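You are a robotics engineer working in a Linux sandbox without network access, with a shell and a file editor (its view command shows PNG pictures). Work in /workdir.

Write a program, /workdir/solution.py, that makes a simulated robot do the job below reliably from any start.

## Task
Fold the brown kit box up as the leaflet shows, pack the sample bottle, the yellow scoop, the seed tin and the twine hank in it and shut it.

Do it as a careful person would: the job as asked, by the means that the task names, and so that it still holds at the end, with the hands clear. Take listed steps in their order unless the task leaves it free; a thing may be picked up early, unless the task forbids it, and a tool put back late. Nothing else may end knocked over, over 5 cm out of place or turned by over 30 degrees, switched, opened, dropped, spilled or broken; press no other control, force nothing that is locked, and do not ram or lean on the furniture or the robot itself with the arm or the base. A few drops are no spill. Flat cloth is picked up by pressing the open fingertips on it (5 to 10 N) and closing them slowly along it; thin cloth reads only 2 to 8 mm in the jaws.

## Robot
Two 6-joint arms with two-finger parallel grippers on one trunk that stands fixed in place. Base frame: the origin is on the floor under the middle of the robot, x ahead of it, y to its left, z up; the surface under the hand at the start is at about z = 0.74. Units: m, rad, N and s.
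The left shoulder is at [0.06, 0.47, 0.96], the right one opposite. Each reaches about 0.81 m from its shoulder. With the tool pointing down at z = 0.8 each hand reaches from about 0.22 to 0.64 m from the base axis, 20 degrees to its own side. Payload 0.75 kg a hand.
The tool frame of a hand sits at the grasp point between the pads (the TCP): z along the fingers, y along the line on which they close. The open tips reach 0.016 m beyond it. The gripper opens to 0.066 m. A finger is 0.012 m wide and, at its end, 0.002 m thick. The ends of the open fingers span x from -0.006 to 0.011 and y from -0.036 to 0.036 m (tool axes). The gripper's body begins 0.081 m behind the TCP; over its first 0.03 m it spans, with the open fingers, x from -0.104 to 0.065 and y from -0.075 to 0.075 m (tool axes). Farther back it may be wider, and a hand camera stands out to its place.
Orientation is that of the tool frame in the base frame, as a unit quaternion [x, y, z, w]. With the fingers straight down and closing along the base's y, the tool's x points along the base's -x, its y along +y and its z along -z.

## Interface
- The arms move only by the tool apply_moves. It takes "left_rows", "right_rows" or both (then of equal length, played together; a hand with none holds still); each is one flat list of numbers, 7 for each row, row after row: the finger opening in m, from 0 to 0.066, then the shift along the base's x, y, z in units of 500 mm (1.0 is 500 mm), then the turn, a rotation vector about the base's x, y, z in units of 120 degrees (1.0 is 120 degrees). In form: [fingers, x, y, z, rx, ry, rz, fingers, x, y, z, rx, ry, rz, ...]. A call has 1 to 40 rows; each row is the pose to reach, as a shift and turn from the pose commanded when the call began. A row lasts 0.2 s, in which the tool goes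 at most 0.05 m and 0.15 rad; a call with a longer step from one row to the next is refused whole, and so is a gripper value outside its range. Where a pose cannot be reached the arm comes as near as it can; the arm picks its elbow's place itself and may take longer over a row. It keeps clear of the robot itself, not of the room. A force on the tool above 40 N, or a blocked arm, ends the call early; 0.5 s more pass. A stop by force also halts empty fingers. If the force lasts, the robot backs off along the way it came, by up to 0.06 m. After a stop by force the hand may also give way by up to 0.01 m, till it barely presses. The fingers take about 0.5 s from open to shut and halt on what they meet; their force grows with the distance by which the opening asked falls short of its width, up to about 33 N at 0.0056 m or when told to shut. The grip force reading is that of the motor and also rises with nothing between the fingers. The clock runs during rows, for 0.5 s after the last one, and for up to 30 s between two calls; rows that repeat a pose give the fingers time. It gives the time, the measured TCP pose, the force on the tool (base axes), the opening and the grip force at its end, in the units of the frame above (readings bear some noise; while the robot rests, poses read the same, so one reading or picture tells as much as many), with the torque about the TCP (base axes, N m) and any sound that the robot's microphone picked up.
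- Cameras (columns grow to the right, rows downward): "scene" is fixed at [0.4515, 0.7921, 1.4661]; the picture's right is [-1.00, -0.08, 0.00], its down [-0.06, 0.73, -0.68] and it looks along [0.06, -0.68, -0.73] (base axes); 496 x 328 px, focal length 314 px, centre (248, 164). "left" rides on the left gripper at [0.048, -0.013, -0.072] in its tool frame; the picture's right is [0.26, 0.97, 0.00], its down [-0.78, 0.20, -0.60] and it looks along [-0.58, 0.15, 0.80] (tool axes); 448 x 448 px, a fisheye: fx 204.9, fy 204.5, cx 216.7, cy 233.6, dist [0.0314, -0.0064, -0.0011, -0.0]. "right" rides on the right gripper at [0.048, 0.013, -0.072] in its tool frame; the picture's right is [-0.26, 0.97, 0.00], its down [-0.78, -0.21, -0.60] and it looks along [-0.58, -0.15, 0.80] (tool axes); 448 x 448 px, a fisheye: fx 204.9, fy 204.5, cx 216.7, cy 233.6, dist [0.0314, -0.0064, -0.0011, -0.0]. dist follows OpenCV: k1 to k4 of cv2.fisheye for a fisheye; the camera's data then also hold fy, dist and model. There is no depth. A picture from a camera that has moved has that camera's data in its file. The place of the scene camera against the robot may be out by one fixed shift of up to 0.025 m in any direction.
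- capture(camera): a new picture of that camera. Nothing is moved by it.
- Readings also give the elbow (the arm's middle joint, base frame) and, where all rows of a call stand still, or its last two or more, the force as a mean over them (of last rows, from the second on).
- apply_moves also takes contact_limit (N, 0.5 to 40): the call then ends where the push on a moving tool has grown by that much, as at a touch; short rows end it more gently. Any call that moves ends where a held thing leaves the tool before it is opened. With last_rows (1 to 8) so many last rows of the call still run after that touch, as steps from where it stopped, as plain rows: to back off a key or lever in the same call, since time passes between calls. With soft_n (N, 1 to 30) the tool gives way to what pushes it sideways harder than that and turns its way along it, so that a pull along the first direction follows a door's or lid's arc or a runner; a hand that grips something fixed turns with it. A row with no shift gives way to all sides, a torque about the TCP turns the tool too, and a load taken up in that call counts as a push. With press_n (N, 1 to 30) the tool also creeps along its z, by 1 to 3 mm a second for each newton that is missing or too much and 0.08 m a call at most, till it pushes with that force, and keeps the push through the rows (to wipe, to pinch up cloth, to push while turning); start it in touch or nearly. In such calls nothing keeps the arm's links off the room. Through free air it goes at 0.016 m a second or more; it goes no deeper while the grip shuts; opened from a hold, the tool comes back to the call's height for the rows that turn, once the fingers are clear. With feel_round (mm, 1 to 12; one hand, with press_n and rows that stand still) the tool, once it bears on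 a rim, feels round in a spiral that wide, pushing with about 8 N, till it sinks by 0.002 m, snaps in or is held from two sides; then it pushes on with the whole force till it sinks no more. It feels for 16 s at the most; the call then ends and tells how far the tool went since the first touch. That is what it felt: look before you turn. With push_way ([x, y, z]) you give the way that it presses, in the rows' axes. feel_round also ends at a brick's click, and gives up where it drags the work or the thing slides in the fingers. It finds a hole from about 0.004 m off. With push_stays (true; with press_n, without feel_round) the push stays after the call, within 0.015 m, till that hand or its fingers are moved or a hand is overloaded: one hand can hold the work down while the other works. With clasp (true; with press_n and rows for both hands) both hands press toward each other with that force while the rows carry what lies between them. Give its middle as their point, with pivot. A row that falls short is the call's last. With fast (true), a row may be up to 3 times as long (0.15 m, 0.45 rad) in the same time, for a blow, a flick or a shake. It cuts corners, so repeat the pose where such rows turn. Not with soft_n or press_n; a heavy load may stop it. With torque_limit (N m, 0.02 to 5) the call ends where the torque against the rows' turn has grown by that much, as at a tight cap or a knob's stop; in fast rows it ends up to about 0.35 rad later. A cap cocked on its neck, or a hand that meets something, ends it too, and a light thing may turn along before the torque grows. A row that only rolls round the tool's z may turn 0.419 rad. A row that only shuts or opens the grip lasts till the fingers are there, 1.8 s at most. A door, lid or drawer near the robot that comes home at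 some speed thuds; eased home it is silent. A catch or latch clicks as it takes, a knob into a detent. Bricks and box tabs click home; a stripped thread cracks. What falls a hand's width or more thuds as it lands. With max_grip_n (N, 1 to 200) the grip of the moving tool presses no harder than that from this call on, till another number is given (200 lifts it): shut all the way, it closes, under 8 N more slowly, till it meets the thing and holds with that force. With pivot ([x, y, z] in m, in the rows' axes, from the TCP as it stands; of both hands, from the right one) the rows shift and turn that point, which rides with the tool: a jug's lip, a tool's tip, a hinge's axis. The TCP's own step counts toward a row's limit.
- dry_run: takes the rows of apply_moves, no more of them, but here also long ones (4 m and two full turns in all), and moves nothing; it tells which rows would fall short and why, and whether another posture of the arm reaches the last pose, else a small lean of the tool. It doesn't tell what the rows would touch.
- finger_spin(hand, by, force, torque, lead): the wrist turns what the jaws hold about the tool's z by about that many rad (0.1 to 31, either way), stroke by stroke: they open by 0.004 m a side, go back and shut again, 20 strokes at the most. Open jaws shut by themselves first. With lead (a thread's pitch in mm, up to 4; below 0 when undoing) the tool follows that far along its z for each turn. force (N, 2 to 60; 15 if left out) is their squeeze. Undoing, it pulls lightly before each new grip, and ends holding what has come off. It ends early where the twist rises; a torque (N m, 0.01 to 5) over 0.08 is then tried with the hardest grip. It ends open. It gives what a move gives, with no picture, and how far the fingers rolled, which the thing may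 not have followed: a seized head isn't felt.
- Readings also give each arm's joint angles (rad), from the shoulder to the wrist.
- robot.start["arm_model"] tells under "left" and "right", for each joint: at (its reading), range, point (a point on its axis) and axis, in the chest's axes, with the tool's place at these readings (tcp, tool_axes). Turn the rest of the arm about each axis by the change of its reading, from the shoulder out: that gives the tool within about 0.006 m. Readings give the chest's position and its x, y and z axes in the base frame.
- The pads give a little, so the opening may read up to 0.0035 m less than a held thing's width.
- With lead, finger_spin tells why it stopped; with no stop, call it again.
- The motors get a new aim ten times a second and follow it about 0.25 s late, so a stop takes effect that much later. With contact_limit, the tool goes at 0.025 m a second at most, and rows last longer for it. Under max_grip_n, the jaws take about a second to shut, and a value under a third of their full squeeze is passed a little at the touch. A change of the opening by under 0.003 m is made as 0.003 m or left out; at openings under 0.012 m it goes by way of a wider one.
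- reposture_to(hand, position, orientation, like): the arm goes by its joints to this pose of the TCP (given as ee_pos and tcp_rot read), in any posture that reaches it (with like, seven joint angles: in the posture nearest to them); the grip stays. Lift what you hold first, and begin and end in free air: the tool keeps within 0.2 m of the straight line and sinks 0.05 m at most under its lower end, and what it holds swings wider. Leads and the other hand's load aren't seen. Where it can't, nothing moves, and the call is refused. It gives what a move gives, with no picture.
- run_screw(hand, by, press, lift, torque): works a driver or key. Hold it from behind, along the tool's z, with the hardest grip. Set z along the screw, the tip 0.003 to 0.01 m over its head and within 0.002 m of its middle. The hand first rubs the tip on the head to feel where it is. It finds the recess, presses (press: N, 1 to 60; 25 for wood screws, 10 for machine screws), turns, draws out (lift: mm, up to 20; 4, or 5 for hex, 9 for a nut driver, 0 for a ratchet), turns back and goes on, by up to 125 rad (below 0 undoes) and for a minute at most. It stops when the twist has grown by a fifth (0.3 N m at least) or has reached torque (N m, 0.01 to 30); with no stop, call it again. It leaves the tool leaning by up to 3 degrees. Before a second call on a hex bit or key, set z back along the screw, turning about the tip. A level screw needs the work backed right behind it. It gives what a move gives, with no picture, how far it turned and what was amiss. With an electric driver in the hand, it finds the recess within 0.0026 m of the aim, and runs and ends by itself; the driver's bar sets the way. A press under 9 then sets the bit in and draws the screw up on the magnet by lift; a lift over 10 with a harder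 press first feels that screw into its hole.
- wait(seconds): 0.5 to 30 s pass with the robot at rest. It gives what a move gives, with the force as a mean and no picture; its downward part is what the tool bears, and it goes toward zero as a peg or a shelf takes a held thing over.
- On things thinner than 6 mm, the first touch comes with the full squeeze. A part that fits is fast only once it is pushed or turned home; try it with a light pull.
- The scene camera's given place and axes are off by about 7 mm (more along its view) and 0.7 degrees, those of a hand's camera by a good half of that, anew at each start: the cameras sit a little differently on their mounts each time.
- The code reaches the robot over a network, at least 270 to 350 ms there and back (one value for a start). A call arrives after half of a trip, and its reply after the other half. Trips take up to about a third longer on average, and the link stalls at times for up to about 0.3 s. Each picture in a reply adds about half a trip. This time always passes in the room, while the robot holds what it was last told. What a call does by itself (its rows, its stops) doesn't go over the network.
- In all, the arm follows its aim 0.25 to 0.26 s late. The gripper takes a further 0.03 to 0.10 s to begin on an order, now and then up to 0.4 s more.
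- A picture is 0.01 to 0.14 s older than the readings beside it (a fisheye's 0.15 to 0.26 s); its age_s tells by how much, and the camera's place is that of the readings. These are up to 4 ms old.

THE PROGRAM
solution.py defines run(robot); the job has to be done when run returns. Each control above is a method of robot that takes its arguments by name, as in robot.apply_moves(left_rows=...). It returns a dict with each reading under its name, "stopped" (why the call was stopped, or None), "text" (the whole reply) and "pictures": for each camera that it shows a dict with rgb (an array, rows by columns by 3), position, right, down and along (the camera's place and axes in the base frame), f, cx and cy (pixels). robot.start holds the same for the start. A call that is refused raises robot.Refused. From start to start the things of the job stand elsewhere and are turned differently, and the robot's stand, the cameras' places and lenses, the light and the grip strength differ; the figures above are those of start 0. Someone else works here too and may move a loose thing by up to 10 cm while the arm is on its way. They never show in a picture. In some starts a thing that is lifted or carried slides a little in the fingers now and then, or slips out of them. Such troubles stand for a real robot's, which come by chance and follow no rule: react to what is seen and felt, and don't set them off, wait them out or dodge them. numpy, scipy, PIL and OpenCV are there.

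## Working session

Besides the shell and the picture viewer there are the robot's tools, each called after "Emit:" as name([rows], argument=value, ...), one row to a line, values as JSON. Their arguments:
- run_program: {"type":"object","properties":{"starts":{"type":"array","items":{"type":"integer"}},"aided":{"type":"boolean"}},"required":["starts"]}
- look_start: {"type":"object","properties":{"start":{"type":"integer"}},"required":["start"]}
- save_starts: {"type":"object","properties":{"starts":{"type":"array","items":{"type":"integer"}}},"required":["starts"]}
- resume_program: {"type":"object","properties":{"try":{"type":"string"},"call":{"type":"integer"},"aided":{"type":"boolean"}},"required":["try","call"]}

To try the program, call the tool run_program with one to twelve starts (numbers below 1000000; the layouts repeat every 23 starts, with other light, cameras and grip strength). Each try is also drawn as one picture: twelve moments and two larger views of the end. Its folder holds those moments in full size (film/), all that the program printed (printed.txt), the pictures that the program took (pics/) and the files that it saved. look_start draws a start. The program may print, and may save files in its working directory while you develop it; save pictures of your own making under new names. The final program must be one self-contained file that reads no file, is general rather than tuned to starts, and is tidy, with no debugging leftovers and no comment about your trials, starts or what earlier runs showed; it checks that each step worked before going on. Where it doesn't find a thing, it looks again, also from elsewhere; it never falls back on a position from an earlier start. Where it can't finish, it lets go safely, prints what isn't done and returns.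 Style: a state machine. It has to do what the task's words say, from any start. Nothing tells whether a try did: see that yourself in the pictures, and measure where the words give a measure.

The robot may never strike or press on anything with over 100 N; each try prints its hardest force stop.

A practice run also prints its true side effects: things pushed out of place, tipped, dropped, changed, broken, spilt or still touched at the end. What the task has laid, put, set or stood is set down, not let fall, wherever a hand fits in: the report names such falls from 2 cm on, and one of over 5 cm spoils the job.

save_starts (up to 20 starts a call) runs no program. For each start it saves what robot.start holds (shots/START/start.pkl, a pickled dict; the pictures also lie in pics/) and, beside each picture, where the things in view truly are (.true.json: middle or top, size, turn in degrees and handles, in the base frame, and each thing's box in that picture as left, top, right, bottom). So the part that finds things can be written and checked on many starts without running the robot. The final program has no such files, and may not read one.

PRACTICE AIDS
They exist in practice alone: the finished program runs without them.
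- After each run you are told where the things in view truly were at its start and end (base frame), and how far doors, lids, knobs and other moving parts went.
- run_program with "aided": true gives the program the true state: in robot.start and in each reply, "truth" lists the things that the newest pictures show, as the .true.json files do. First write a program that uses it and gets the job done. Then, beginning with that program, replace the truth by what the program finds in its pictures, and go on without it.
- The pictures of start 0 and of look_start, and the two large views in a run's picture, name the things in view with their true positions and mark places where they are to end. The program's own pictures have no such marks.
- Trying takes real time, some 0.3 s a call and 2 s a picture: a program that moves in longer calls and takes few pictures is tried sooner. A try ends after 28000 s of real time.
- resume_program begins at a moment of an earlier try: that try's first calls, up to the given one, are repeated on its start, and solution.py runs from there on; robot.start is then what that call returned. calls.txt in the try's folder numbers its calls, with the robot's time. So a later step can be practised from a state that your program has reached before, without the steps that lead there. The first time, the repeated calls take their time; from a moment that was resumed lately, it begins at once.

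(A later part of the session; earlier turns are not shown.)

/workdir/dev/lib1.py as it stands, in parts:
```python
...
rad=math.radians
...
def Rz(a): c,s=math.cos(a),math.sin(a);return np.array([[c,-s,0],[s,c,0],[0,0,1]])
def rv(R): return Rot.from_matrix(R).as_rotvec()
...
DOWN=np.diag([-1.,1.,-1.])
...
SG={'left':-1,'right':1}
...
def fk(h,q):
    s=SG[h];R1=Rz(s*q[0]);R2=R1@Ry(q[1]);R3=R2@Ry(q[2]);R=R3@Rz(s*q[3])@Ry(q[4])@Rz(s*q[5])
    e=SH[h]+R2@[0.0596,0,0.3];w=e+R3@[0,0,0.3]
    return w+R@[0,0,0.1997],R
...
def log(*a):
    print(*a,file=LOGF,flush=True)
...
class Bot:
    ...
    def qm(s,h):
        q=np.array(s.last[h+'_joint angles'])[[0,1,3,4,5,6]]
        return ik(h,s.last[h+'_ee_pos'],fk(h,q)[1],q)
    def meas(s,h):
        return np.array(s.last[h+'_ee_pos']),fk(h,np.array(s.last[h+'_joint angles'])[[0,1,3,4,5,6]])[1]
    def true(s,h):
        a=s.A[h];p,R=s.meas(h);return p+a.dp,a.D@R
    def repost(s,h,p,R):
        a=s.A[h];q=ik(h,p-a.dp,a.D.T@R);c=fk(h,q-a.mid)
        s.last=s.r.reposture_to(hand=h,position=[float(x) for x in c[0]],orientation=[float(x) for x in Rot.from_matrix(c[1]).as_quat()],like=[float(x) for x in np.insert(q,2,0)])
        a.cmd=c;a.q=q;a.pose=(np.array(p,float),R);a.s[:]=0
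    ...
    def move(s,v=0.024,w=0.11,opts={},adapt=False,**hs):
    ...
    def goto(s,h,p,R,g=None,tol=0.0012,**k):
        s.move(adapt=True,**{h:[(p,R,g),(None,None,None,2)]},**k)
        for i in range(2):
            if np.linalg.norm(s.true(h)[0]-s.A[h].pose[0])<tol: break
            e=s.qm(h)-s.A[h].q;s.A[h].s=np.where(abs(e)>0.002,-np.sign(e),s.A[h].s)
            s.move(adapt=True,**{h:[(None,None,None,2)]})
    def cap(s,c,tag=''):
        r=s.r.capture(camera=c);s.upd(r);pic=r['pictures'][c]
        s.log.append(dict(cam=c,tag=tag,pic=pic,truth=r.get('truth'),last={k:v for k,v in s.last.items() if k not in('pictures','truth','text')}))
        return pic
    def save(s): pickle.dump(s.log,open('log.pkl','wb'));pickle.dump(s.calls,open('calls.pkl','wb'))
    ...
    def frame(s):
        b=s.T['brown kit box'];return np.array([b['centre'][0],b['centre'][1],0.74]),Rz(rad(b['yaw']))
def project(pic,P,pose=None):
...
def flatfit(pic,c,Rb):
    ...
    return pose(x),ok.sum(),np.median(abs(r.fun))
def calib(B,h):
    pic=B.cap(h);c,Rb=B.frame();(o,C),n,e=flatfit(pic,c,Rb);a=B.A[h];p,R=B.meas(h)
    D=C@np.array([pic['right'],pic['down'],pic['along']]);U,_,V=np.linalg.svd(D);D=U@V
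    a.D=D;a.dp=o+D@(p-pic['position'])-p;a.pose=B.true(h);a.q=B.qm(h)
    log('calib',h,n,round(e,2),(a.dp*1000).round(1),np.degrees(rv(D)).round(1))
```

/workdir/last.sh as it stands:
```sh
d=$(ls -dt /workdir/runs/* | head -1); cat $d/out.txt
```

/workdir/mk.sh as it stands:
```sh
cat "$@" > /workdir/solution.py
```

View /workdir/v/a.png

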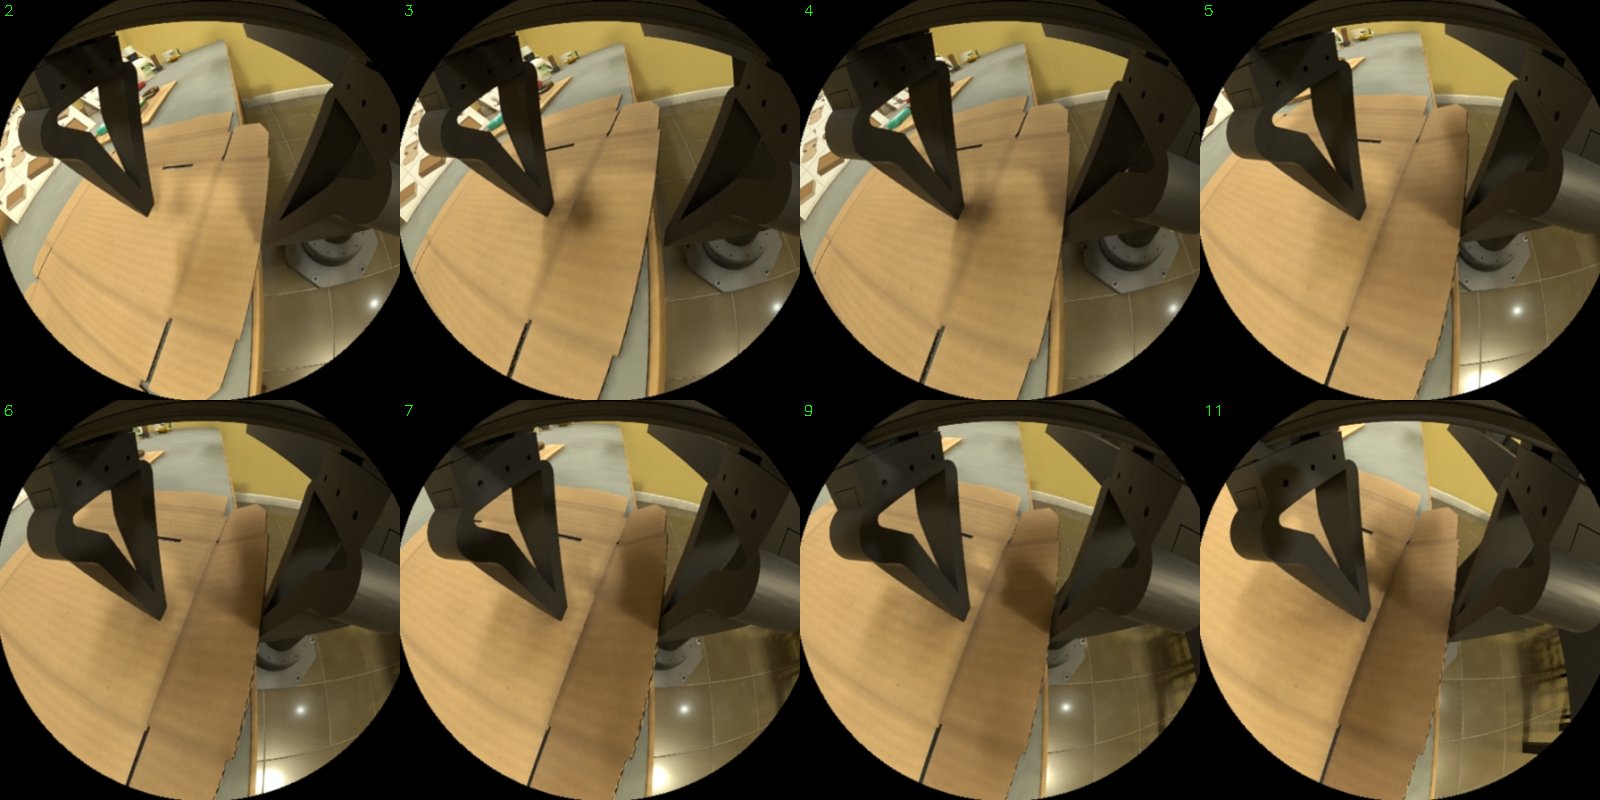

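```bash
cd /workdir; python3 -c "
import cv2
a=cv2.imread('v/blank.png');print(a.shape);cv2.imwrite('v/a.png',cv2.resize(a,None,fx=0.5,fy=0.5,interpolation=cv2.INTER_AREA))
"; python3 - <<'E'
import pickle,json
s=pickle.load(open('/workdir/shots/0/start.pkl','rb'))
print(s.keys()); print(s['text'][:1500])
t=json.load(open('/workdir/shots/0/pics/000_scene.true.json')) if __import__('os').path.exists('/workdir/shots/0/pics/000_scene.true.json') else None
print(json.dumps(t)[:3000])
E
ls shots/0 shots/0/*
```

```text
(1920, 1360, 3)
dict_keys(['stopped', 'text', 'clock', 'left_ee_pos', 'left_tcp_rot', 'left_contact_force', 'left_moment', 'left_gripper_width', 'left_grasp_force', 'left_joint angles', 'left_elbow', 'right_ee_pos', 'right_tcp_rot', 'right_contact_force', 'right_moment', 'right_gripper_width', 'right_grasp_force', 'right_joint angles', 'right_elbow', 'chest position', 'chest axes', 'pictures', 'arm_model'])
clock: 0.0
left_ee_pos: [0.3189, 0.1538, 1.0378]
left_tcp_rot: [0.0, 1.0, 0.004, -0.005]
left_contact_force: [-0.4, 0.5, -0.6]
left_moment: [-0.04, -0.03, 0.0]
left_gripper_width: 0.066
left_grasp_force: 0.1
left_joint angles: [0.885, 0.178, 0.0, 1.417, 0.002, 1.56, 0.883]
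left_elbow: [0.1311, 0.3842, 1.2448]
right_ee_pos: [0.3388, -0.1038, 1.0387]
right_tcp_rot: [-0.001, 1.0, -0.006, -0.004]
right_contact_force: [-0.3, -0.3, -0.5]
right_moment: [0.05, -0.06, 0.01]
right_gripper_width: 0.066
right_grasp_force: 0.0
right_joint angles: [0.92, 0.368, 0.0, 1.136, 0.002, 1.653, 0.918]
right_elbow: [0.1589, -0.3398, 1.2178]
chest position: [0.0002, 0.0, 0.9601]
chest axes: [[1.0, 0.0004, 0.0], [-0.0004, 1.0, 0.0], [0.0, 0.0, 1.0]]
{"time_s": 0.0, "things": [{"name": "brown kit box", "centre": [0.47, 0.252, 0.741], "size": [0.203, 0.133, 0.003], "yaw": -11.0, "tilt": 0, "foot_top_z": [0.74, 0.743], "box": [215, 171, 297, 223]}, {"name": "sample bottle", "centre": [0.573, -0.021, 0.759], "size": [0.079, 0.036, 0.019], "yaw": -90.0, "tilt": 0, "foot_top_z": [0.75, 0.769], "box": [225, 117, 237, 136]}, {"name": "brown kit box inside", "top": [0.47, 0.254, 0.743], "size": [0.176, 0.096], "yaw": -11.0}, {"name": "yellow scoop", "centre": [0.574, -0.127, 0.759], "size": [0.088, 0.04, 0.019], "yaw": -90.0, "tilt": 0, "foot_top_z": [0.75, 0.769], "box": [228, 98, 239, 116]}, {"name": "seed tin", "centre": [0.488, -0.013, 0.759], "size": [0.06, 0.044, 0.018], "yaw": -90.0, "tilt": 0, "foot_top_z": [0.75, 0.768], "box": [249, 122, 263, 137]}, {"name": "twine hank", "centre": [0.489, -0.123, 0.759], "size": [0.062, 0.035, 0.018], "yaw": -90.0, "tilt": 0, "foot_top_z": [0.75, 0.768], "box": [252, 104, 263, 115]}, {"name": "brown kit box left front ear", "centre": [0.332, 0.187, 0.741], "handles": [[0.337, 0.165, 0.741]], "moves": "turns", "axis": [-0.98, 0.19, 0.0], "pivot": [0.336, 0.214, 0.741], "now": -0.0, "shut_open": [90.0, 0.0], "box": [297, 172, 312, 189]}, {"name": "brown kit box left side", "centre": [0.349, 0.276, 0.741], "moves": "turns", "axis":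 [0.19, 0.98, 0.0], "pivot": [0.37, 0.272, 0.741], "now": 0.0, "shut_open": [90.0, 0.0], "box": [288, 186, 311, 226]}, {"name": "brown kit box wall top", "centre": [0.448, 0.141, 0.741], "moves": "turns", "axis": [-0.98, 0.19, 0.0], "pivot": [0.449, 0.145, 0.741], "now": -0.0, "shut_open": [90.0, 0.0], "box": [235, 160, 298, 174]}, {"name": "brown kit box inner wall", "centre": [0.444, 0.117, 0.741], "handles": [[0.441, 0.104, 0.741]], "moves": "turns", "axis": [-0.98, 0.19, 0.0], "pivot": [0.448, 0.138, 0.741], "now": -0.0, "shut_open": [90.0, 0.0], "box": [236, 151, 299, 173]}, {"name": "brown kit box front wall", "centre": [0.453, 0.166, 0.741], "moves": "turns", "axis": [-0.98, 0.19, 0.0], "pivot": [0.457, 0.187, 0.741], "now": -0.0, "shut_open": [90.0, 0.0], "box": [230, 161, 299, 185]}, {"name": "goods board", "centre": [0.528, -0.068, 0.748], "size": [0.25, 0.19, 0.016], "yaw": -90.0, "tilt": 0, "foot_top_z": [0.74, 0.756], "box": [213, 98, 273, 148]}, {"name": "brown kit box left back ear", "centre": [0.366, 0.362, 0.741], "handles": [[0.378, 0.378, 0.741]], "moves": "turns", "axis": [0.98, -0.19, 0.0], "pivot": [0.36, 0.338, 0.741], "now": 0.0, "shut_open": [90.0, 0.0], "box": [286, 223, 304, 242]}, {"name": "brown kit box back wall", "centre": [0.487, 0.339, 0.741], "moves": "turns", "axis": [0.98, -0.19, 0.0], "pivot": [0.482, 0.318, 0.741], "now": -0.0, "shut_open": [90.0, 0.0], "box": [209, 207, 288, 238]}, {"name": "brown kit box right front ear", "centre": [0.574, 0.14, 0.741], "handles": [[0.565, 0.121, 0.741]], "moves": "turns", "axis": [-0.98, 0.19, 0.0], "pivot": [0.579, 0.167, 0.741], "now": -0.0, "shut_open": [9
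shots/0/start.pkl

shots/0:
pics
start.pkl

shots/0/pics:
000_left.json
000_left.png
000_left.true.json
000_right.json
000_right.png
000_right.true.json
000_scene.json
000_scene.png
000_scene.true.json
```

View /workdir/v/a.png

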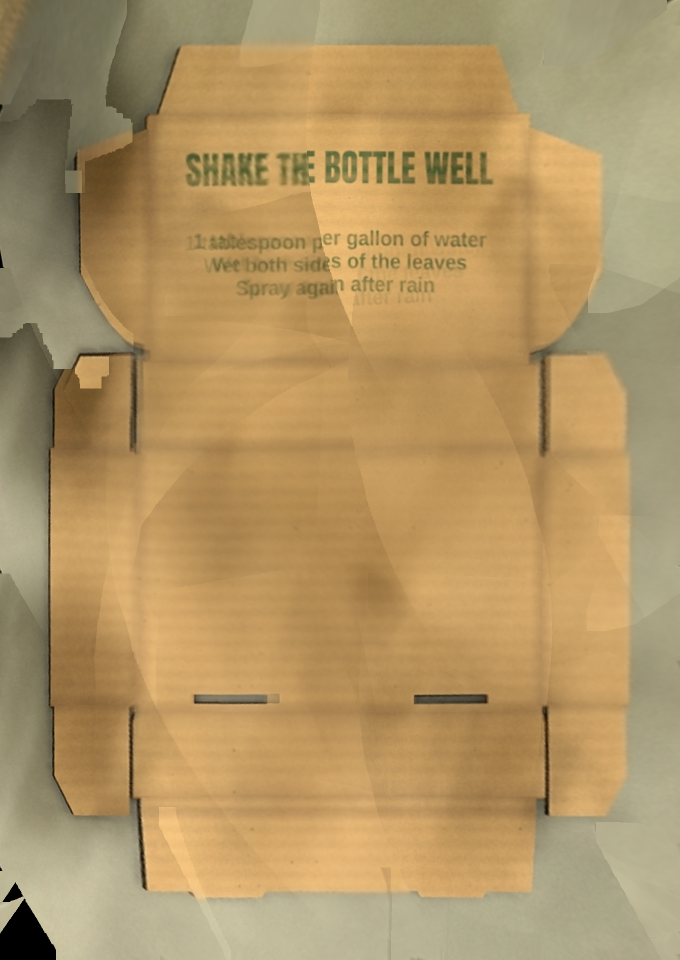

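```bash
cd /workdir; cat > t.py <<'E'
import pickle,cv2,numpy as np,sys
sys.path.insert(0,'dev')
exec(open('dev/lib1.py').read())
ims=[]
for k in (0,3,7,12):
    s=pickle.load(open(f'shots/{k}/start.pkl','rb'));pic=s['pictures']['left']
    p=np.array(s['left_ee_pos']);R=fk('left',np.array(s['left_joint angles'])[[0,1,3,4,5,6]])[1]
    print((R.T@(pic['position']-p)*1000).round(1),(np.array([pic['right'],pic['down'],pic['along']])@R).round(3).tolist(),pic['f'],pic['fy'],pic['cx'],pic['cy'],pic['dist'],s['left_gripper_width'])
    im=cv2.resize(np.clip((pic['rgb'][...,::-1]/255.)**0.6*255,0,255).astype(np.uint8),None,fx=4,fy=4,interpolation=cv2.INTER_CUBIC)
    for y in (-33,33):
        for x in (-6,6,11):
            u=project(pic,p+R@np.array([x,y,16])/1000)*4+1.5;cv2.circle(im,tuple(int(a) for a in u),2,(0,0,255),-1)
    ims.append(im[170*4:290*4,100*4:330*4])
cv2.imwrite('v/a.png',np.vstack([np.hstack(ims[:2]),np.hstack(ims[2:])]))
E
python3 t.py
```

```text
[ 48.3 -12.9 -71.1] [[0.258, 0.966, 0.0], [-0.776, 0.207, -0.596], [-0.576, 0.153, 0.803]] 204.9 204.5 216.7 233.6 [ 0.0314 -0.0064 -0.0011 -0.    ] 0.066
[ 48.1 -12.7 -71.1] [[0.257, 0.967, 0.002], [-0.775, 0.207, -0.597], [-0.577, 0.152, 0.802]] 204.9 204.5 216.7 233.6 [ 0.0314 -0.0064 -0.0011 -0.    ] 0.0661
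[ 48.2 -12.5 -71.3] [[0.257, 0.966, -0.0], [-0.776, 0.206, -0.596], [-0.576, 0.153, 0.803]] 204.9 204.5 216.7 233.6 [ 0.0314 -0.0064 -0.0011 -0.    ] 0.0659
[ 48.1 -12.9 -70.9] [[0.259, 0.966, -0.002], [-0.775, 0.207, -0.597], [-0.576, 0.156, 0.802]] 204.9 204.5 216.7 233.6 [ 0.0314 -0.0064 -0.0011 -0.    ] 0.0659
```

View /workdir/v/a.png

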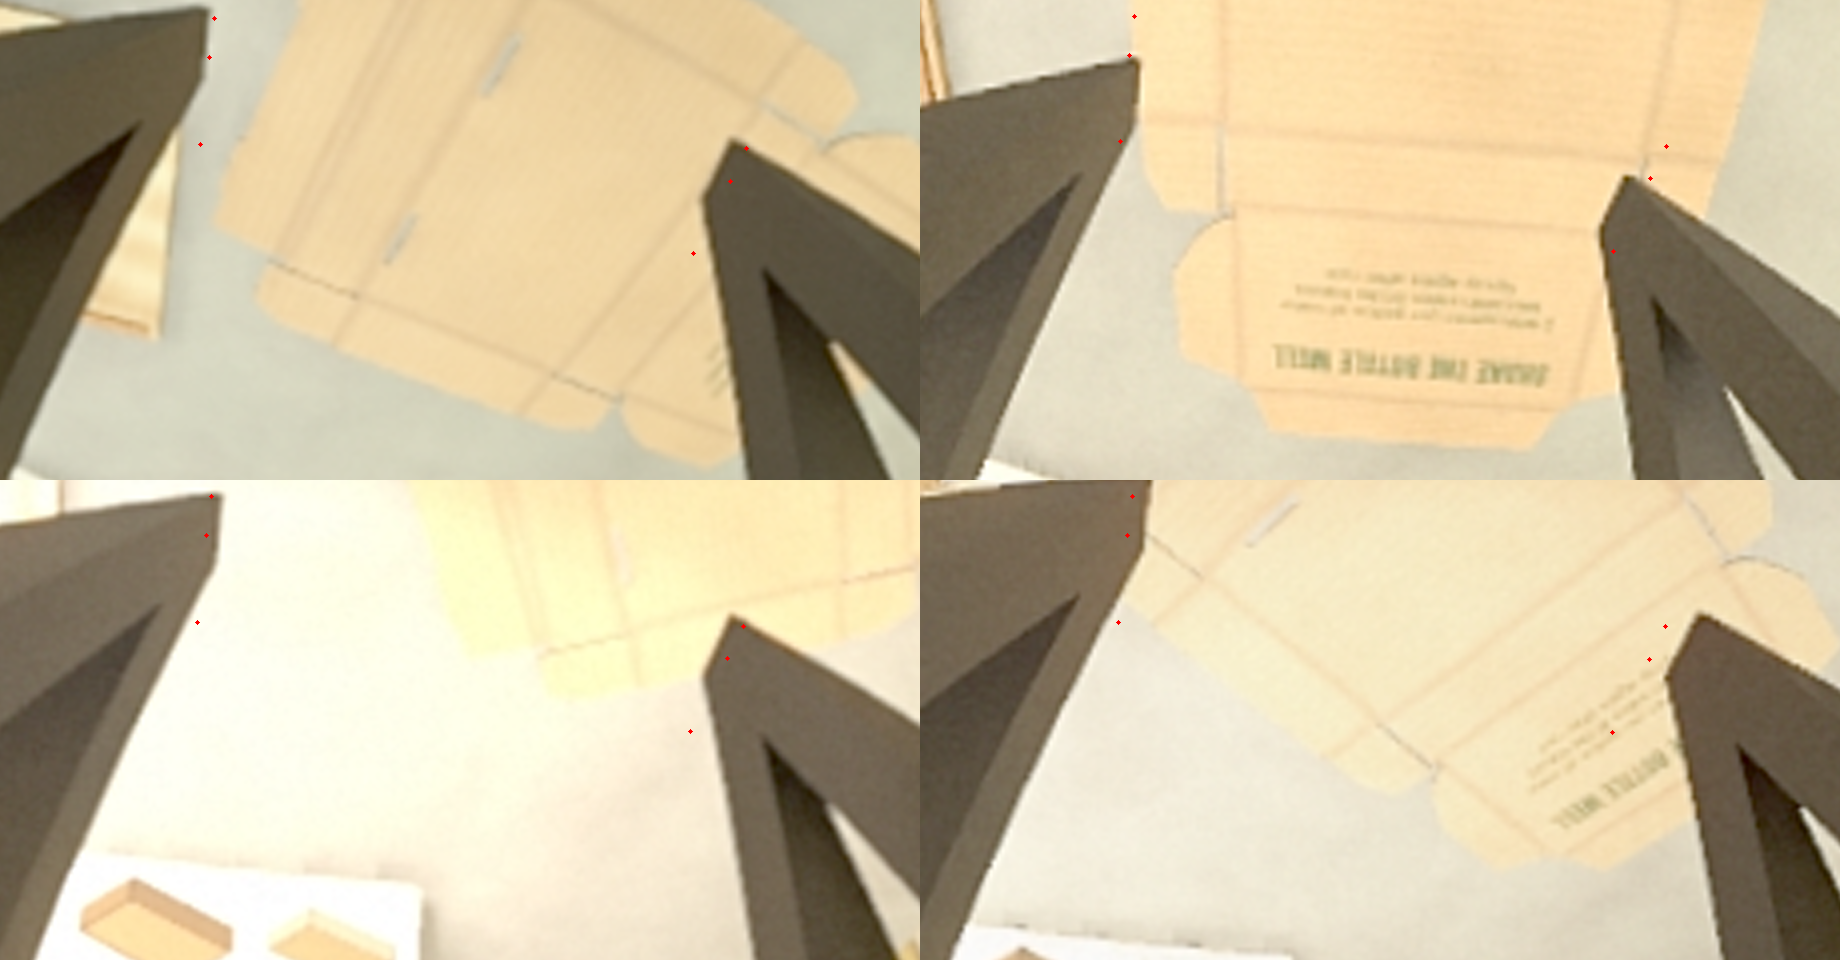

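```bash
cd /workdir; cat > dev/fing.py <<'E'
import pickle,cv2,numpy as np,sys
exec(open('dev/lib1.py').read())
def rays(pic,u):
    u=np.asarray(u,float);x=(u[...,0]-pic['cx'])/pic['f'];y=(u[...,1]-pic['cy'])/pic['fy'];d=np.hypot(x,y);th=d.copy();k=pic['dist']
    for i in range(8): t2=th*th;th=d/(1+t2*(k[0]+t2*(k[1]+t2*(k[2]+t2*k[3]))))
    s=np.sin(th)/np.maximum(d,1e-9);return np.stack([x*s,y*s,np.cos(th)],-1)@np.array([pic['right'],pic['down'],pic['along']])
def toolpic(k,h):
    s=pickle.load(open(f'shots/{k}/start.pkl','rb'));pic=dict(s['pictures'][h]);sg=1 if h=='left' else -1
    pic['position']=np.array([48.2,-12.8*sg,-71.2])/1000
    pic['right']=np.array([0.2578*sg,0.9662,0]);pic['down']=np.array([-0.7757,0.207*sg,-0.5962]);pic['along']=np.cross(pic['right'],pic['down'])
    return pic
pic=toolpic(0,'left')
U=(np.array([[[0,35],[208,8],[203,77],[100,283]],[[920,250],[735,139],[703,197],[735,390]]])-1.5)/4+[100,170]
r=rays(pic,U);M=pic['position']+r*((0.016-pic['position'][2])/r[...,2:])
out={}
for h in ('left','right'):
  for k in range(23):
    pic=toolpic(k,h);I=gaussian_filter(np.log(pic['rgb'].astype(float).sum(2)+30),0.6);res=[]
    for f in (0,1):
        u=project(pic,M[f]*[1,1 if h=='left' else -1,1]);cen=(u[0]+u[3]+u[1]+u[2])/4
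        S=[];N=[];G=[]
        for j in range(3):
            a,b=u[j],u[j+1];l=np.linalg.norm(b-a);d=(b-a)/l;n=np.array([d[1],-d[0]]);n*=np.sign(n@(a-cen))
            for t in (np.arange(l-30,l-3,1.5) if j==0 else np.arange(3,l-2.5,1.) if j==1 else np.arange(3,30,1.5)): S.append(a+d*t);N.append(n);G.append(j)
        S=np.array(S);N=np.array(N);G=np.array(G)
        sh=np.stack(np.meshgrid(np.arange(-25,26),np.arange(-25,26)),-1).reshape(-1,1,2)
        g=lambda q:map_coordinates(I,[q[...,1],q[...,0]],order=1)
        sc=np.clip(g(S+sh+2*N)-g(S+sh-2*N),-.5,.7).mean(1);S=S+sh[sc.argmax()]
        I2=gaussian_filter(pic['rgb'].astype(float).sum(2),0.5);s=np.arange(-3,3.01,.25);q=S[:,None]+N[:,None]*s[:,None];v=map_coordinates(I2,[q[...,1],q[...,0]],order=1)
        w=np.maximum(np.gradient(v,axis=1),0)**2;E=S+N*((w*s).sum(1)/w.sum(1))[:,None];rr=rays(pic,E)
        pl=[np.linalg.svd(rr[G==j])[2][2] for j in range(3)];c=[np.cross(pl[0],pl[1]),np.cross(pl[1],pl[2])]
        res.append([pic['position']+x*(0.016-pic['position'][2])/x[2] for x in c]+[np.array([sc.max(),0,0])/1000])
    out[h,k]=np.array(res)*1000*[1,1 if h=='left' else -1,1]
for h in ('left','right'):
    A=np.array([out[h,k] for k in range(23)]);ok=A[:,:,2,0].min(1)>0.55;A=A[ok][:,:,:2,:2]
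    print(h,ok.sum(),'mean',A.mean(0).round(2).tolist(),'sd',A.std(0).round(2).tolist())
    print(' width',(A[:,:,0]-A[:,:,1]).mean(0).round(2).tolist(),(A[:,:,0]-A[:,:,1]).std(0).round(2).tolist(),'sep',(A[:,1]-A[:,0]).mean(0).round(2).tolist(),(A[:,1]-A[:,0]).std(0).round(2).tolist())
print((M*1000).round(1))
E
python3 dev/fing.py
```

```text
left 23 mean [[[9.56, -32.64], [-0.51, -32.47]], [[9.29, 32.51], [-0.66, 32.49]]] sd [[[2.59, 2.19], [2.77, 2.22]], [[2.59, 2.78], [2.77, 2.75]]]
 width [[10.06, -0.17], [9.95, 0.02]] [[0.71, 0.17], [0.52, 0.12]] sep [[-0.26, 65.15], [-0.15, 64.96]] [[0.31, 3.21], [0.45, 3.23]]
right 23 mean [[[9.82, -32.0], [-0.42, -31.9]], [[9.55, 33.31], [-0.46, 33.32]]] sd [[[2.13, 2.04], [2.24, 2.07]], [[2.13, 3.04], [2.25, 3.03]]]
 width [[10.23, -0.1], [10.01, -0.01]] [[0.55, 0.27], [0.51, 0.17]] sep [[-0.26, 65.31], [-0.04, 65.22]] [[0.35, 3.15], [0.6, 3.07]]
[[[  3.6 -60.6  16. ]
  [ 12.  -33.8  16. ]
  [  3.1 -33.4  16. ]
  [-32.9 -46.5  16. ]]

 [[  3.6  67.1  16. ]
  [ 11.7  31.2  16. ]
  [  2.6  30.7  16. ]
  [-29.1  51.5  16. ]]]
```

```bash
cd /workdir
python3 - <<'E'
s=open('/workdir/dev/lib1.py').read()
i=s.index('def calib(B,h)')
s=s[:i]+'''FINGER=np.array([[[1.4,-59.8,16],[9.8,-33,16],[-0.4,-33,16],[-36.4,-46.1,16]],[[1.7,68.9,16],[9.8,33,16],[-0.4,33,16],[-32.1,53.8,16]]])/1000
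def mountfit(B,h,pic):
    p,R=B.meas(h);o=R.T@(pic['position']-p);C=R.T@np.array([pic['right'],pic['down'],pic['along']]).T
    P=[];N=[];F=[];sg=np.array([1,-SG[h],1]);half=B.last[h+'_gripper_width']/2
    for f in (0,1):
        m=FINGER[f]*sg;m[:,1]-=np.sign(m[1,1])*(0.033-half);cen=m.mean(0)
        for a,b,ts in ((m[1],m[0],np.arange(1.5,12,1)),(m[1],m[2],np.arange(2,8.5,0.6)),(m[2],m[3],np.arange(2,14,1.2))):
            d=(b-a)/np.linalg.norm(b-a);n=np.array([d[1],-d[0],0]);n*=np.sign(n@(a-cen))
            for t in ts: P.append(a+d*t/1000);N.append(n);F.append(d)
    P=np.array(P);N=np.array(N);F=np.array(F);S=pic['rgb'].astype(float).sum(2);I=gaussian_filter(np.log(S+30),0.6);S=gaussian_filter(S,0.5)
    pr=lambda X,d:project(pic,X,(o+d,C));u=pr(P,0);t=pr(P+F*5e-4,0)-u;n=np.c_[t[:,1],-t[:,0]];n/=np.linalg.norm(n,axis=1)[:,None];n*=np.sign((n*(pr(P+N*5e-4,0)-u)).sum(1))[:,None]
    g=lambda I,q:map_coordinates(I,[q[...,1],q[...,0]],order=1)
    a=np.arange(-9,9.1,1.0)/1000;ds=np.stack(np.meshgrid(a,a,a*1.6),-1).reshape(-1,3)@C.T;u=project(pic,P-ds[:,None],(o,C))
    sc=np.clip(g(I,u+2.5*n)-g(I,u-2.5*n),-.5,.7).mean(1)+np.clip(g(I,u+n)-g(I,u-n),-.5,.7).mean(1);d=ds[sc.argmax()]
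    for i in range(3):
        s=np.arange(-3,3.01,.25);u=pr(P,d);w=np.maximum(np.gradient(g(S,u[:,None]+n[:,None]*s[:,None]),axis=1),0)**2+1e-9;E=u+n*((w*s).sum(1)/w.sum(1))[:,None]
        r=least_squares(lambda x:((pr(P,x/1000)-E)*n).sum(1),d*1000,loss='cauchy',f_scale=0.5);d=r.x/1000
    B.A[h].mount=d;log('mount',h,(d*1000).round(1),sc.max().round(2),np.median(abs(r.fun)).round(2))
def calib(B,h,pic=None):
    pic=pic or B.cap(h);c,Rb=B.frame();a=B.A[h];p,R=B.meas(h)
    if not hasattr(a,'mount'): mountfit(B,h,pic)
    C0=np.array([pic['right'],pic['down'],pic['along']]);q=dict(pic);arm=pic['position']-p+R@a.mount
    q['position']=p+a.dp+a.D@arm;q['right'],q['down'],q['along']=C0@a.D.T
    (o,C),n,e=flatfit(q,c,Rb)
    D=C@C0;U,_,V=np.linalg.svd(D);D=U@V
    a.D=D;a.dp=o-D@arm-p;a.pose=B.true(h);a.q=B.qm(h)
    log('calib',h,n,round(e,2),(a.dp*1000).round(1),np.degrees(rv(D)).round(1))
class Crease:
    def __init__(s,c,Rb,at,out,cam):
        s.o=c+Rb@np.array([at[0],at[1],0])/1000;s.ex=Rb@np.array([out[0],out[1],0.]);s.xt=Rb@np.array([cam[0],cam[1],0.])
    def pose(s,x,z,tilt,g,gc=None,side=-1):
        t=rad(tilt);Z=s.ex*math.sin(t)-np.array([0,0,math.cos(t)]);u=s.ex*math.cos(t)+np.array([0,0,math.sin(t)])
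        R=np.array([s.xt,np.cross(Z,s.xt),Z]).T
        return s.o+(s.ex*x+np.array([0,0,z])-side*u*g/2-16*Z-4.7*s.xt)/1000,R,(g if gc is None else gc)/1000
    def tips(s,B,h):
        p,R=B.true(h);g=B.last[h+'_gripper_width'];out=[]
        for k in (1,-1):
            t=p+R@[0.0047,k*g/2,0.016]-s.o;out.append([round(float(t@s.ex*1000),1),round(float(t[2]*1000),1)])
        return sorted(out)
def rep(B,h,K,tag):
    B.cap(h,str(tag));b=B.T['brown kit box']
    log(tag,'tips',K.tips(B,h),'F',np.array(B.last.get(h+'_mean force',B.last[h+'_contact_force'])).round(0),'g',round(B.last[h+'_gripper_width']*1000,1),B.last[h+'_grasp_force'],'box',b['centre'],b['yaw'],b['tilt'],{''.join(x[0] for x in n.split()):t['now'] for n,t in B.T.items() if 'now' in t and abs(t['now'])>0.9})
HOLD=(None,None,None,2)
'''
open('/workdir/dev/lib2.py','w').write(s)
E
cat > dev/e5.py <<'E'
def run(robot):
    B=Bot(robot);B.cap('scene');c,Rb=B.frame();h='left'
    B.repost('right',np.array([0.35,-0.25,0.95]),DOWN);B.repost(h,np.array([0.40,0.25,0.93]),DOWN)
    R0=Rb@Rz(rad(-90))@DOWN
    B.goto(h,c+[0,0,0.07],R0);calib(B,h)
    for sg,sq in ((1,3),(-1,4)):
        c,Rb=B.frame();K=Crease(c,Rb,(sg*101.5,0),(sg,0),(0,1));d=14;L=43.5
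        B.goto(h,*K.pose(-d,20,-3.5,66))
        if sg==1: calib(B,h)
        B.goto(h,*K.pose(-d,8,-3.5,66))
        B.move(v=0.004,left=[K.pose(-d,-1,-3.5,66),HOLD]);rep(B,h,K,'down')
        B.move(left=[K.pose(-d,-4,-3.5,d+L,d+L-sq)+(4,),HOLD]);rep(B,h,K,'pinch')
        def arc(th,e=0,z=-4,sq=sq):
            x=L*math.cos(rad(th))+d;y=L*math.sin(rad(th))-2.5;r=math.hypot(x,y);g=math.sqrt(r*r-e*e)-e*0.14
            return K.pose(-d,z,math.degrees(math.atan2(y,x)-math.asin(e/r)),g,g-sq)
        for th in (10,25,40,55):
            B.move(w=0.05,left=[arc(t) for t in (th-10,th-5,th)]+[HOLD]);rep(B,h,K,th)
        B.move(left=[K.pose(-d,-2,40,66)+(3,),K.pose(-d,-2,0,66),HOLD]);rep(B,h,K,'free')
        th0=B.T[('right' if sg>0 else 'left')+' side']['now'];e=L*math.sin(rad(th0))-2
        for th in (th0+5,45,65,85):
            B.move(w=0.06,left=[arc(t,e,sq=1) for t in (th-5,th)]+[HOLD]);rep(B,h,K,round(th))
        B.move(left=[K.pose(-d,-2,40,66)+(3,),K.pose(-d,-2,0,66),HOLD]);rep(B,h,K,'free')
        for t,g in ((20,25),(30,15),(40,10),(50,8)):
            B.move(w=0.08,left=[K.pose(-d,-2,t,g)+(6,),HOLD]);rep(B,h,K,(t,g))
            B.move(left=[K.pose(-d,-2,0,60)+(3,),HOLD]);rep(B,h,K,'free')
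        B.move(left=[K.pose(-d,70,0,60)])
    B.save()
E
sh mk.sh dev/lib2.py dev/e5.py
```

```text
(no output)
```

Emit:
run_program(starts=[16], aided=true)

```text
start 16: the program ran to its end; ended at 136 s after 99 calls; force stops 12, the hardest at 66 N; side effects: none; picture: runs/012_start16/film.png
truly, at the start (base frame, m): brown kit box middle [0.385, 0.281, 0.741], turned 21.0 degrees; sample bottle middle [0.349, -0.15, 0.759], turned -8.0 degrees; brown kit box inside top [0.384, 0.283, 0.743], turned 21.0 degrees; yellow scoop middle [0.454, -0.164, 0.759], turned -8.0 degrees; seed tin middle [0.329, -0.233, 0.759], turned -8.0 degrees; twine hank middle [0.437, -0.248, 0.759], turned -8.0 degrees; brown kit box front wall middle [0.416, 0.198, 0.741], turned to -0.0 degrees (shut 90.0, open 0.0); brown kit box wall top middle [0.425, 0.175, 0.741], turned to -0.0 degrees (shut 90.0, open 0.0); brown kit box inner wall middle [0.433, 0.152, 0.741], turned to -0.0 degrees (shut 90.0, open 0.0); brown kit box left front ear middle [0.302, 0.153, 0.741], turned to -0.0 degrees (shut 90.0, open 0.0); brown kit box left side middle [0.269, 0.237, 0.741], turned to 0.0 degrees (shut 90.0, open 0.0); goods board middle [0.389, -0.201, 0.748], turned -8.0 degrees; brown kit box right front ear middle [0.532, 0.24, 0.741], turned to -0.0 degrees (shut 90.0, open 0.0); brown kit box back wall middle [0.353, 0.364, 0.741], turned to -0.0 degrees (shut 90.0, open 0.0); brown kit box right side middle [0.5, 0.325, 0.741], turned to 0.0 degrees (shut 90.0, open 0.0); brown kit box left back ear middle [0.239, 0.319, 0.741], turned to 0.0 degrees (shut 90.0, open 0.0)
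truly, at the end (base frame, m): brown kit box middle [0.363, 0.268, 0.742], turned 19.0 degrees; sample bottle middle [0.349, -0.15, 0.759], turned -8.0 degrees; brown kit box inside top [0.362, 0.269, 0.743], turned 19.0 degrees; yellow scoop middle [0.454, -0.164, 0.759], turned -8.0 degrees; seed tin middle [0.329, -0.233, 0.759], turned -8.0 degrees; twine hank middle [0.437, -0.248, 0.759], turned -8.0 degrees; brown kit box left side middle [0.246, 0.227, 0.742], turned to 0.7 degrees (shut 90.0, open 0.0); brown kit box left front ear middle [0.276, 0.142, 0.742], turned to 0.4 degrees (shut 90.0, open 0.0); brown kit box left back ear middle [0.218, 0.31, 0.742], turned to 1.2 degrees (shut 90.0, open 0.0); brown kit box front wall middle [0.392, 0.184, 0.742], turned to 0.2 degrees (shut 90.0, open 0.0); brown kit box back wall middle [0.334, 0.351, 0.742], turned to 0.0 degrees (shut 90.0, open 0.0); brown kit box wall top middle [0.4, 0.161, 0.742], turned to -0.0 degrees (shut 90.0, open 0.0); brown kit box inner wall middle [0.408, 0.138, 0.742], turned to 0.0 degrees (shut 90.0, open 0.0); brown kit box left lid wing middle [0.199, 0.395, 0.742], turned to 0.1 degrees (shut 90.0, open 0.0); brown kit box lid middle [0.307, 0.43, 0.742], turned to -0.1 degrees (shut 90.0, open 0.0); goods board middle [0.389, -0.201, 0.748], turned -8.0 degrees
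truly, parts that move: brown kit box front wall turns from 90 (shut) to 0 (open) degrees: -0 at the start, -0 to 0.7 on the way, 0.2 at the end; brown kit box wall top turns from 90 (shut) to 0 (open) degrees: -0 at the start, -0 to -0 on the way, -0 at the end; brown kit box inner wall turns from 90 (shut) to 0 (open) degrees: -0 at the start, -0 to -0 on the way, 0 at the end; brown kit box left front ear turns from 90 (shut) to 0 (open) degrees: -0 at the start, -0 to 0.5 on the way, 0.4 at the end; brown kit box left side turns from 90 (shut) to 0 (open) degrees: 0 at the start, 0 to 0.7 on the way, 0.7 at the end; brown kit box right front ear turns from 90 (shut) to 0 (open) degrees: -0 at the start, -0 to 0.9 on the way, 0.8 at the end; brown kit box back wall turns from 90 (shut) to 0 (open) degrees: -0 at the start, -0 to 1.6 on the way, 0 at the end; brown kit box right side turns from 90 (shut) to 0 (open) degrees: 0 at the start, 0 to 1.3 on the way, 1 at the end
```

```bash
cd /workdir; sh last.sh | cut -c1-200
```

```text
mount left [ 5.  -0.7  2.3] 1.32 0.18
calib left 145 0.19 [ 2.  -0.6  1.7] [-2.5  1.6  5.1]
calib left 82 0.12 [0.8 0.5 1.1] [-2.7  0.8  5. ]
down tips [[-12.3, 4.3], [52.5, 0.4]] F [-15.   6.  13.] g 65.0 0.1 box [0.385, 0.281, 0.741] 21.0 0 {}
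pinch tips [[-6.6, 3.3], [47.9, 0.7]] F [16. -3.  0.] g 54.6 0.0 box [0.385, 0.281, 0.741] 21.0 0 {}
10 tips [[-7.3, 4.2], [46.9, 9.7]] F [15. -5. -1.] g 54.5 0.0 box [0.385, 0.281, 0.741] 21.0 0 {}
25 tips [[-8.2, 5.8], [43.4, 22.2]] F [14. -7. -1.] g 54.2 0.1 box [0.384, 0.281, 0.741] 21.0 0 {}
40 tips [[-8.2, 7.0], [36.1, 32.2]] F [11. -8. -1.] g 50.9 0.0 box [0.385, 0.282, 0.741] 21.0 0 {}
55 tips [[-8.5, 7.9], [26.7, 39.3]] F [ 4. -5. 13.] g 47.2 0.0 box [0.385, 0.283, 0.741] 21.0 0 {}
free tips [[-6.9, 3.7], [58.7, 4.7]] F [-11.   6.  10.] g 65.6 0.0 box [0.384, 0.283, 0.741] 21.0 0 {}
5 tips [[-5.8, 4.1], [50.2, 8.5]] F [16. -3. -0.] g 56.2 0.0 box [0.385, 0.282, 0.741] 21.0 0 {}
45 tips [[-7.8, 7.6], [34.2, 38.2]] F [ 5. -4. 13.] g 52.0 0.1 box [0.385, 0.282, 0.741] 21.0 0 {}
65 tips [[-8.9, 8.7], [20.2, 46.7]] F [ 7. -6. 11.] g 47.9 0.1 box [0.385, 0.284, 0.741] 21.0 0 {}
  ! stopped in row 5 (left hand): the force on the tool passed its limit at 40 N (the readings are from after the stop); the commanded pose is now the measured one
STOP stopped in row 5 (left hand): the force on the tool passed its limit at 40 N (the readings are from after the stop); the commanded pose is now the measured one
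85 tips [[-9.8, 8.3], [12.4, 47.4]] F [-4.  2.  4.] g 45.0 0.7 box [0.385, 0.286, 0.741] 22.0 0 {}
free tips [[-10.3, 4.4], [55.7, 4.9]] F [-14.   5.   4.] g 66.0 0.2 box [0.383, 0.283, 0.742] 21.0 0 {}
(20, 25) tips [[-8.7, 6.3], [14.5, 15.1]] F [13. -6. -8.] g 24.8 0.1 box [0.379, 0.283, 0.742] 21.0 0 {}
free tips [[-10.7, 4.9], [49.1, 5.3]] F [-14.   5.   3.] g 59.8 0.1 box [0.375, 0.281, 0.742] 20.0 0 {}
(30, 15) tips [[-9.6, 7.8], [2.9, 15.2]] F [11. -5. -9.] g 14.5 0.0 box [0.372, 0.281, 0.742] 20.0 0 {}
free tips [[-10.2, 4.0], [49.7, 4.6]] F [-14.   5.   4.] g 59.9 0.1 box [0.37, 0.278, 0.742] 20.0 0 {}
(40, 10) tips [[-7.7, 8.3], [-0.5, 14.6]] F [ 5. -2.  6.] g 9.6 0.1 box [0.365, 0.282, 0.741] 20.0 0 {}
free tips [[-10.2, 3.8], [49.6, 4.2]] F [-14.   5.   4.] g 59.8 0.1 box [0.364, 0.277, 0.742] 19.0 0 {}
(50, 8) tips [[-8.5, 8.5], [-3.1, 15.2]] F [ 4. -2.  6.] g 8.6 0.1 box [0.365, 0.283, 0.742] 20.0 0 {}
free tips [[-11.1, 3.9], [49.0, 4.6]] F [-13.   5.   4.] g 60.1 0.1 box [0.363, 0.277, 0.742] 19.0 0 {}
  ! left hand out of reach, approached as far as the arm can: row 1 (row 1: the arm would meet the robot's body; short by 0.011 m and 0.017 rad)
  ! left hand out of reach, approached as far as the arm can: row 1 (row 1: the arm would meet the robot's body; short by 0.008 m and 0.0 rad)
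  ! left hand out of reach, approached as far as the arm can: row 1 (row 1: the arm would meet the robot's body; short by 0.008 m and 0.0 rad)
  ! left hand out of reach, approached as far as the arm can: row 1 (row 1: the arm would meet the robot's body; short by 0.012 m and 0.0 rad)
down tips [[-12.9, 18.9], [53.0, 15.2]] F [2. 0. 4.] g 66.0 0.1 box [0.363, 0.277, 0.742] 19.0 0 {}
pinch tips [[-12.6, 15.8], [40.7, 12.7]] F [-4.  4.  6.] g 53.4 0.1 box [0.363, 0.277, 0.742] 19.0 0 {}
10 tips [[-16.2, 15.3], [37.1, 19.1]] F [-8.  8.  3.] g 53.4 0.0 box [0.363, 0.277, 0.742] 19.0 0 {}
25 tips [[-19.4, 12.9], [32.2, 26.6]] F [-9.  7.  4.] g 53.4 0.1 box [0.363, 0.277, 0.742] 19.0 0 {}
40 tips [[-18.8, 8.2], [26.3, 30.7]] F [-10.   6.   4.] g 50.4 0.1 box [0.363, 0.277, 0.742] 19.0 0 {}
55 tips [[-17.6, 5.2], [19.5, 34.6]] F [-11.   5.   5.] g 47.4 0.2 box [0.363, 0.277, 0.742] 19.0 0 {}
free tips [[-16.4, 21.4], [49.4, 21.1]] F [ 8. -9. -7.] g 65.8 0.0 box [0.364, 0.277, 0.742] 19.0 0 {}
5 tips [[-16.6, 16.0], [40.1, 18.5]] F [-8.  8.  3.] g 56.8 0.1 box [0.364, 0.277, 0.742] 19.0 0 {}
45 tips [[-19.5, 6.0], [25.8, 34.9]] F [-10.   6.   4.] g 53.8 0.0 box [0.364, 0.277, 0.742] 19.0 0 {}
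65 tips [[-14.7, 2.8], [16.4, 38.6]] F [-11.   5.   5.] g 47.6 0.0 box [0.364, 0.277, 0.741] 19.0 0 {}
  ! stopped in row 8 (left hand): the force on the tool passed its limit at 40 N (the readings are from after the stop); the commanded pose is now the measured one
STOP stopped in row 8 (left hand): the force on the tool passed its limit at 40 N (the readings are from after the stop); the commanded pose is now the measured one
85 tips [[-12.7, 14.0], [4.9, 54.4]] F [-19.  10.  35.] g 44.4 0.0 box [0.363, 0.276, 0.741] 19.0 0 {}
  ! stopped in row 4 (left hand): the force on the tool passed its limit at 55 N (the readings are from after the stop); the commanded pose is now the measured one
STOP stopped in row 4 (left hand): the force on the tool passed its limit at 55 N (the readings are from after the stop); the commanded pose is now the measured one
free tips [[-16.0, 1.5], [11.9, 49.1]] F [-2.  1.  7.] g 55.6 0.0 box [0.363, 0.275, 0.745] 19.0 2 {'bw': 1.4, 'lbe': 1.3, 'l': 1.1}
  ! stopped in row 2 (left hand): the force on the tool passed its limit at 40 N (the readings are from after the stop); the commanded pose is now the measured one
STOP stopped in row 2 (left hand): the force on the tool passed its limit at 40 N (the readings are from after the stop); the commanded pose is now the measured one
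(20, 25) tips [[-16.8, 1.8], [11.5, 50.0]] F [-4.  2.  0.] g 56.3 0.1 box [0.366, 0.277, 0.742] 20.0 0 {'lbe': 1.3}
  ! stopped in row 4 (left hand): the force on the tool passed its limit at 51 N (the readings are from after the stop); the commanded pose is now the measured one
STOP stopped in row 4 (left hand): the force on the tool passed its limit at 51 N (the readings are from after the stop); the commanded pose is now the measured one
free tips [[-13.6, 1.7], [7.3, 28.7]] F [-3.  0.  6.] g 34.6 0.1 box [0.361, 0.273, 0.744] 19.0 2 {'bw': 1.6, 'rs': 1.3, 'lbe': 1.5}
  ! stopped in row 3 (left hand): the force on the tool passed its limit at 49 N (the readings are from after the stop); the commanded pose is now the measured one
STOP stopped in row 3 (left hand): the force on the tool passed its limit at 49 N (the readings are from after the stop); the commanded pose is now the measured one
(30, 15) tips [[-15.9, 2.2], [12.7, 37.8]] F [-9.  4.  3.] g 46.3 0.0 box [0.364, 0.275, 0.742] 19.0 0 {'rs': 1.1, 'lbe': 1.3}
  ! stopped in row 3 (left hand): the force on the tool passed its limit at 40 N (the readings are from after the stop); the commanded pose is now the measured one
STOP stopped in row 3 (left hand): the force on the tool passed its limit at 40 N (the readings are from after the stop); the commanded pose is now the measured one
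free tips [[-13.6, 2.3], [3.6, 20.2]] F [-10.   5.   5.] g 25.2 0.1 box [0.36, 0.27, 0.742] 19.0 0 {'rs': 1.1, 'lbe': 1.3}
  ! stopped in row 2 (left hand): the force on the tool passed its limit at 48 N (the readings are from after the stop); the commanded pose is now the measured one
STOP stopped in row 2 (left hand): the force on the tool passed its limit at 48 N (the readings are from after the stop); the commanded pose is now the measured one
(40, 10) tips [[-17.9, 1.7], [13.4, 35.2]] F [ 1. -0.  1.] g 46.6 0.2 box [0.361, 0.271, 0.741] 19.0 0 {'rs': 1.1, 'lbe': 1.3}
  ! stopped in row 4 (left hand): the force on the tool passed its limit at 56 N (the readings are from after the stop); the commanded pose is now the measured one
STOP stopped in row 4 (left hand): the force on the tool passed its limit at 56 N (the readings are from after the stop); the commanded pose is now the measured one
free tips [[-12.3, 2.7], [9.4, 20.7]] F [-11.   6.   8.] g 28.7 0.0 box [0.355, 0.265, 0.742] 19.0 0 {'rs': 1.0, 'lbe': 1.2}
  ! stopped in row 2 (left hand): the force on the tool passed its limit at 55 N (the readings are from after the stop); the commanded pose is now the measured one
STOP stopped in row 2 (left hand): the force on the tool passed its limit at 55 N (the readings are from after the stop); the commanded pose is now the measured one
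(50, 8) tips [[-13.3, 2.0], [19.2, 30.6]] F [0. 0. 6.] g 44.2 0.0 box [0.356, 0.266, 0.741] 19.0 0 {'rs': 1.0, 'lbe': 1.2}
  ! stopped in row 4 (left hand): the force on the tool passed its limit at 66 N (the readings are from after the stop); the commanded pose is now the measured one
STOP stopped in row 4 (left hand): the force on the tool passed its limit at 66 N (the readings are from after the stop); the commanded pose is now the measured one
free tips [[-5.7, 5.1], [10.9, 15.8]] F [-10.   4.   4.] g 20.2 0.0 box [0.358, 0.267, 0.742] 19.0 0 {'rs': 1.0, 'lbe': 1.2}
  ! stopped in row 3 (left hand): the force on the tool passed its limit at 49 N (the readings are from after the stop); the commanded pose is now the measured one
STOP stopped in row 3 (left hand): the force on the tool passed its limit at 49 N (the readings are from after the stop); the commanded pose is now the measured one
```

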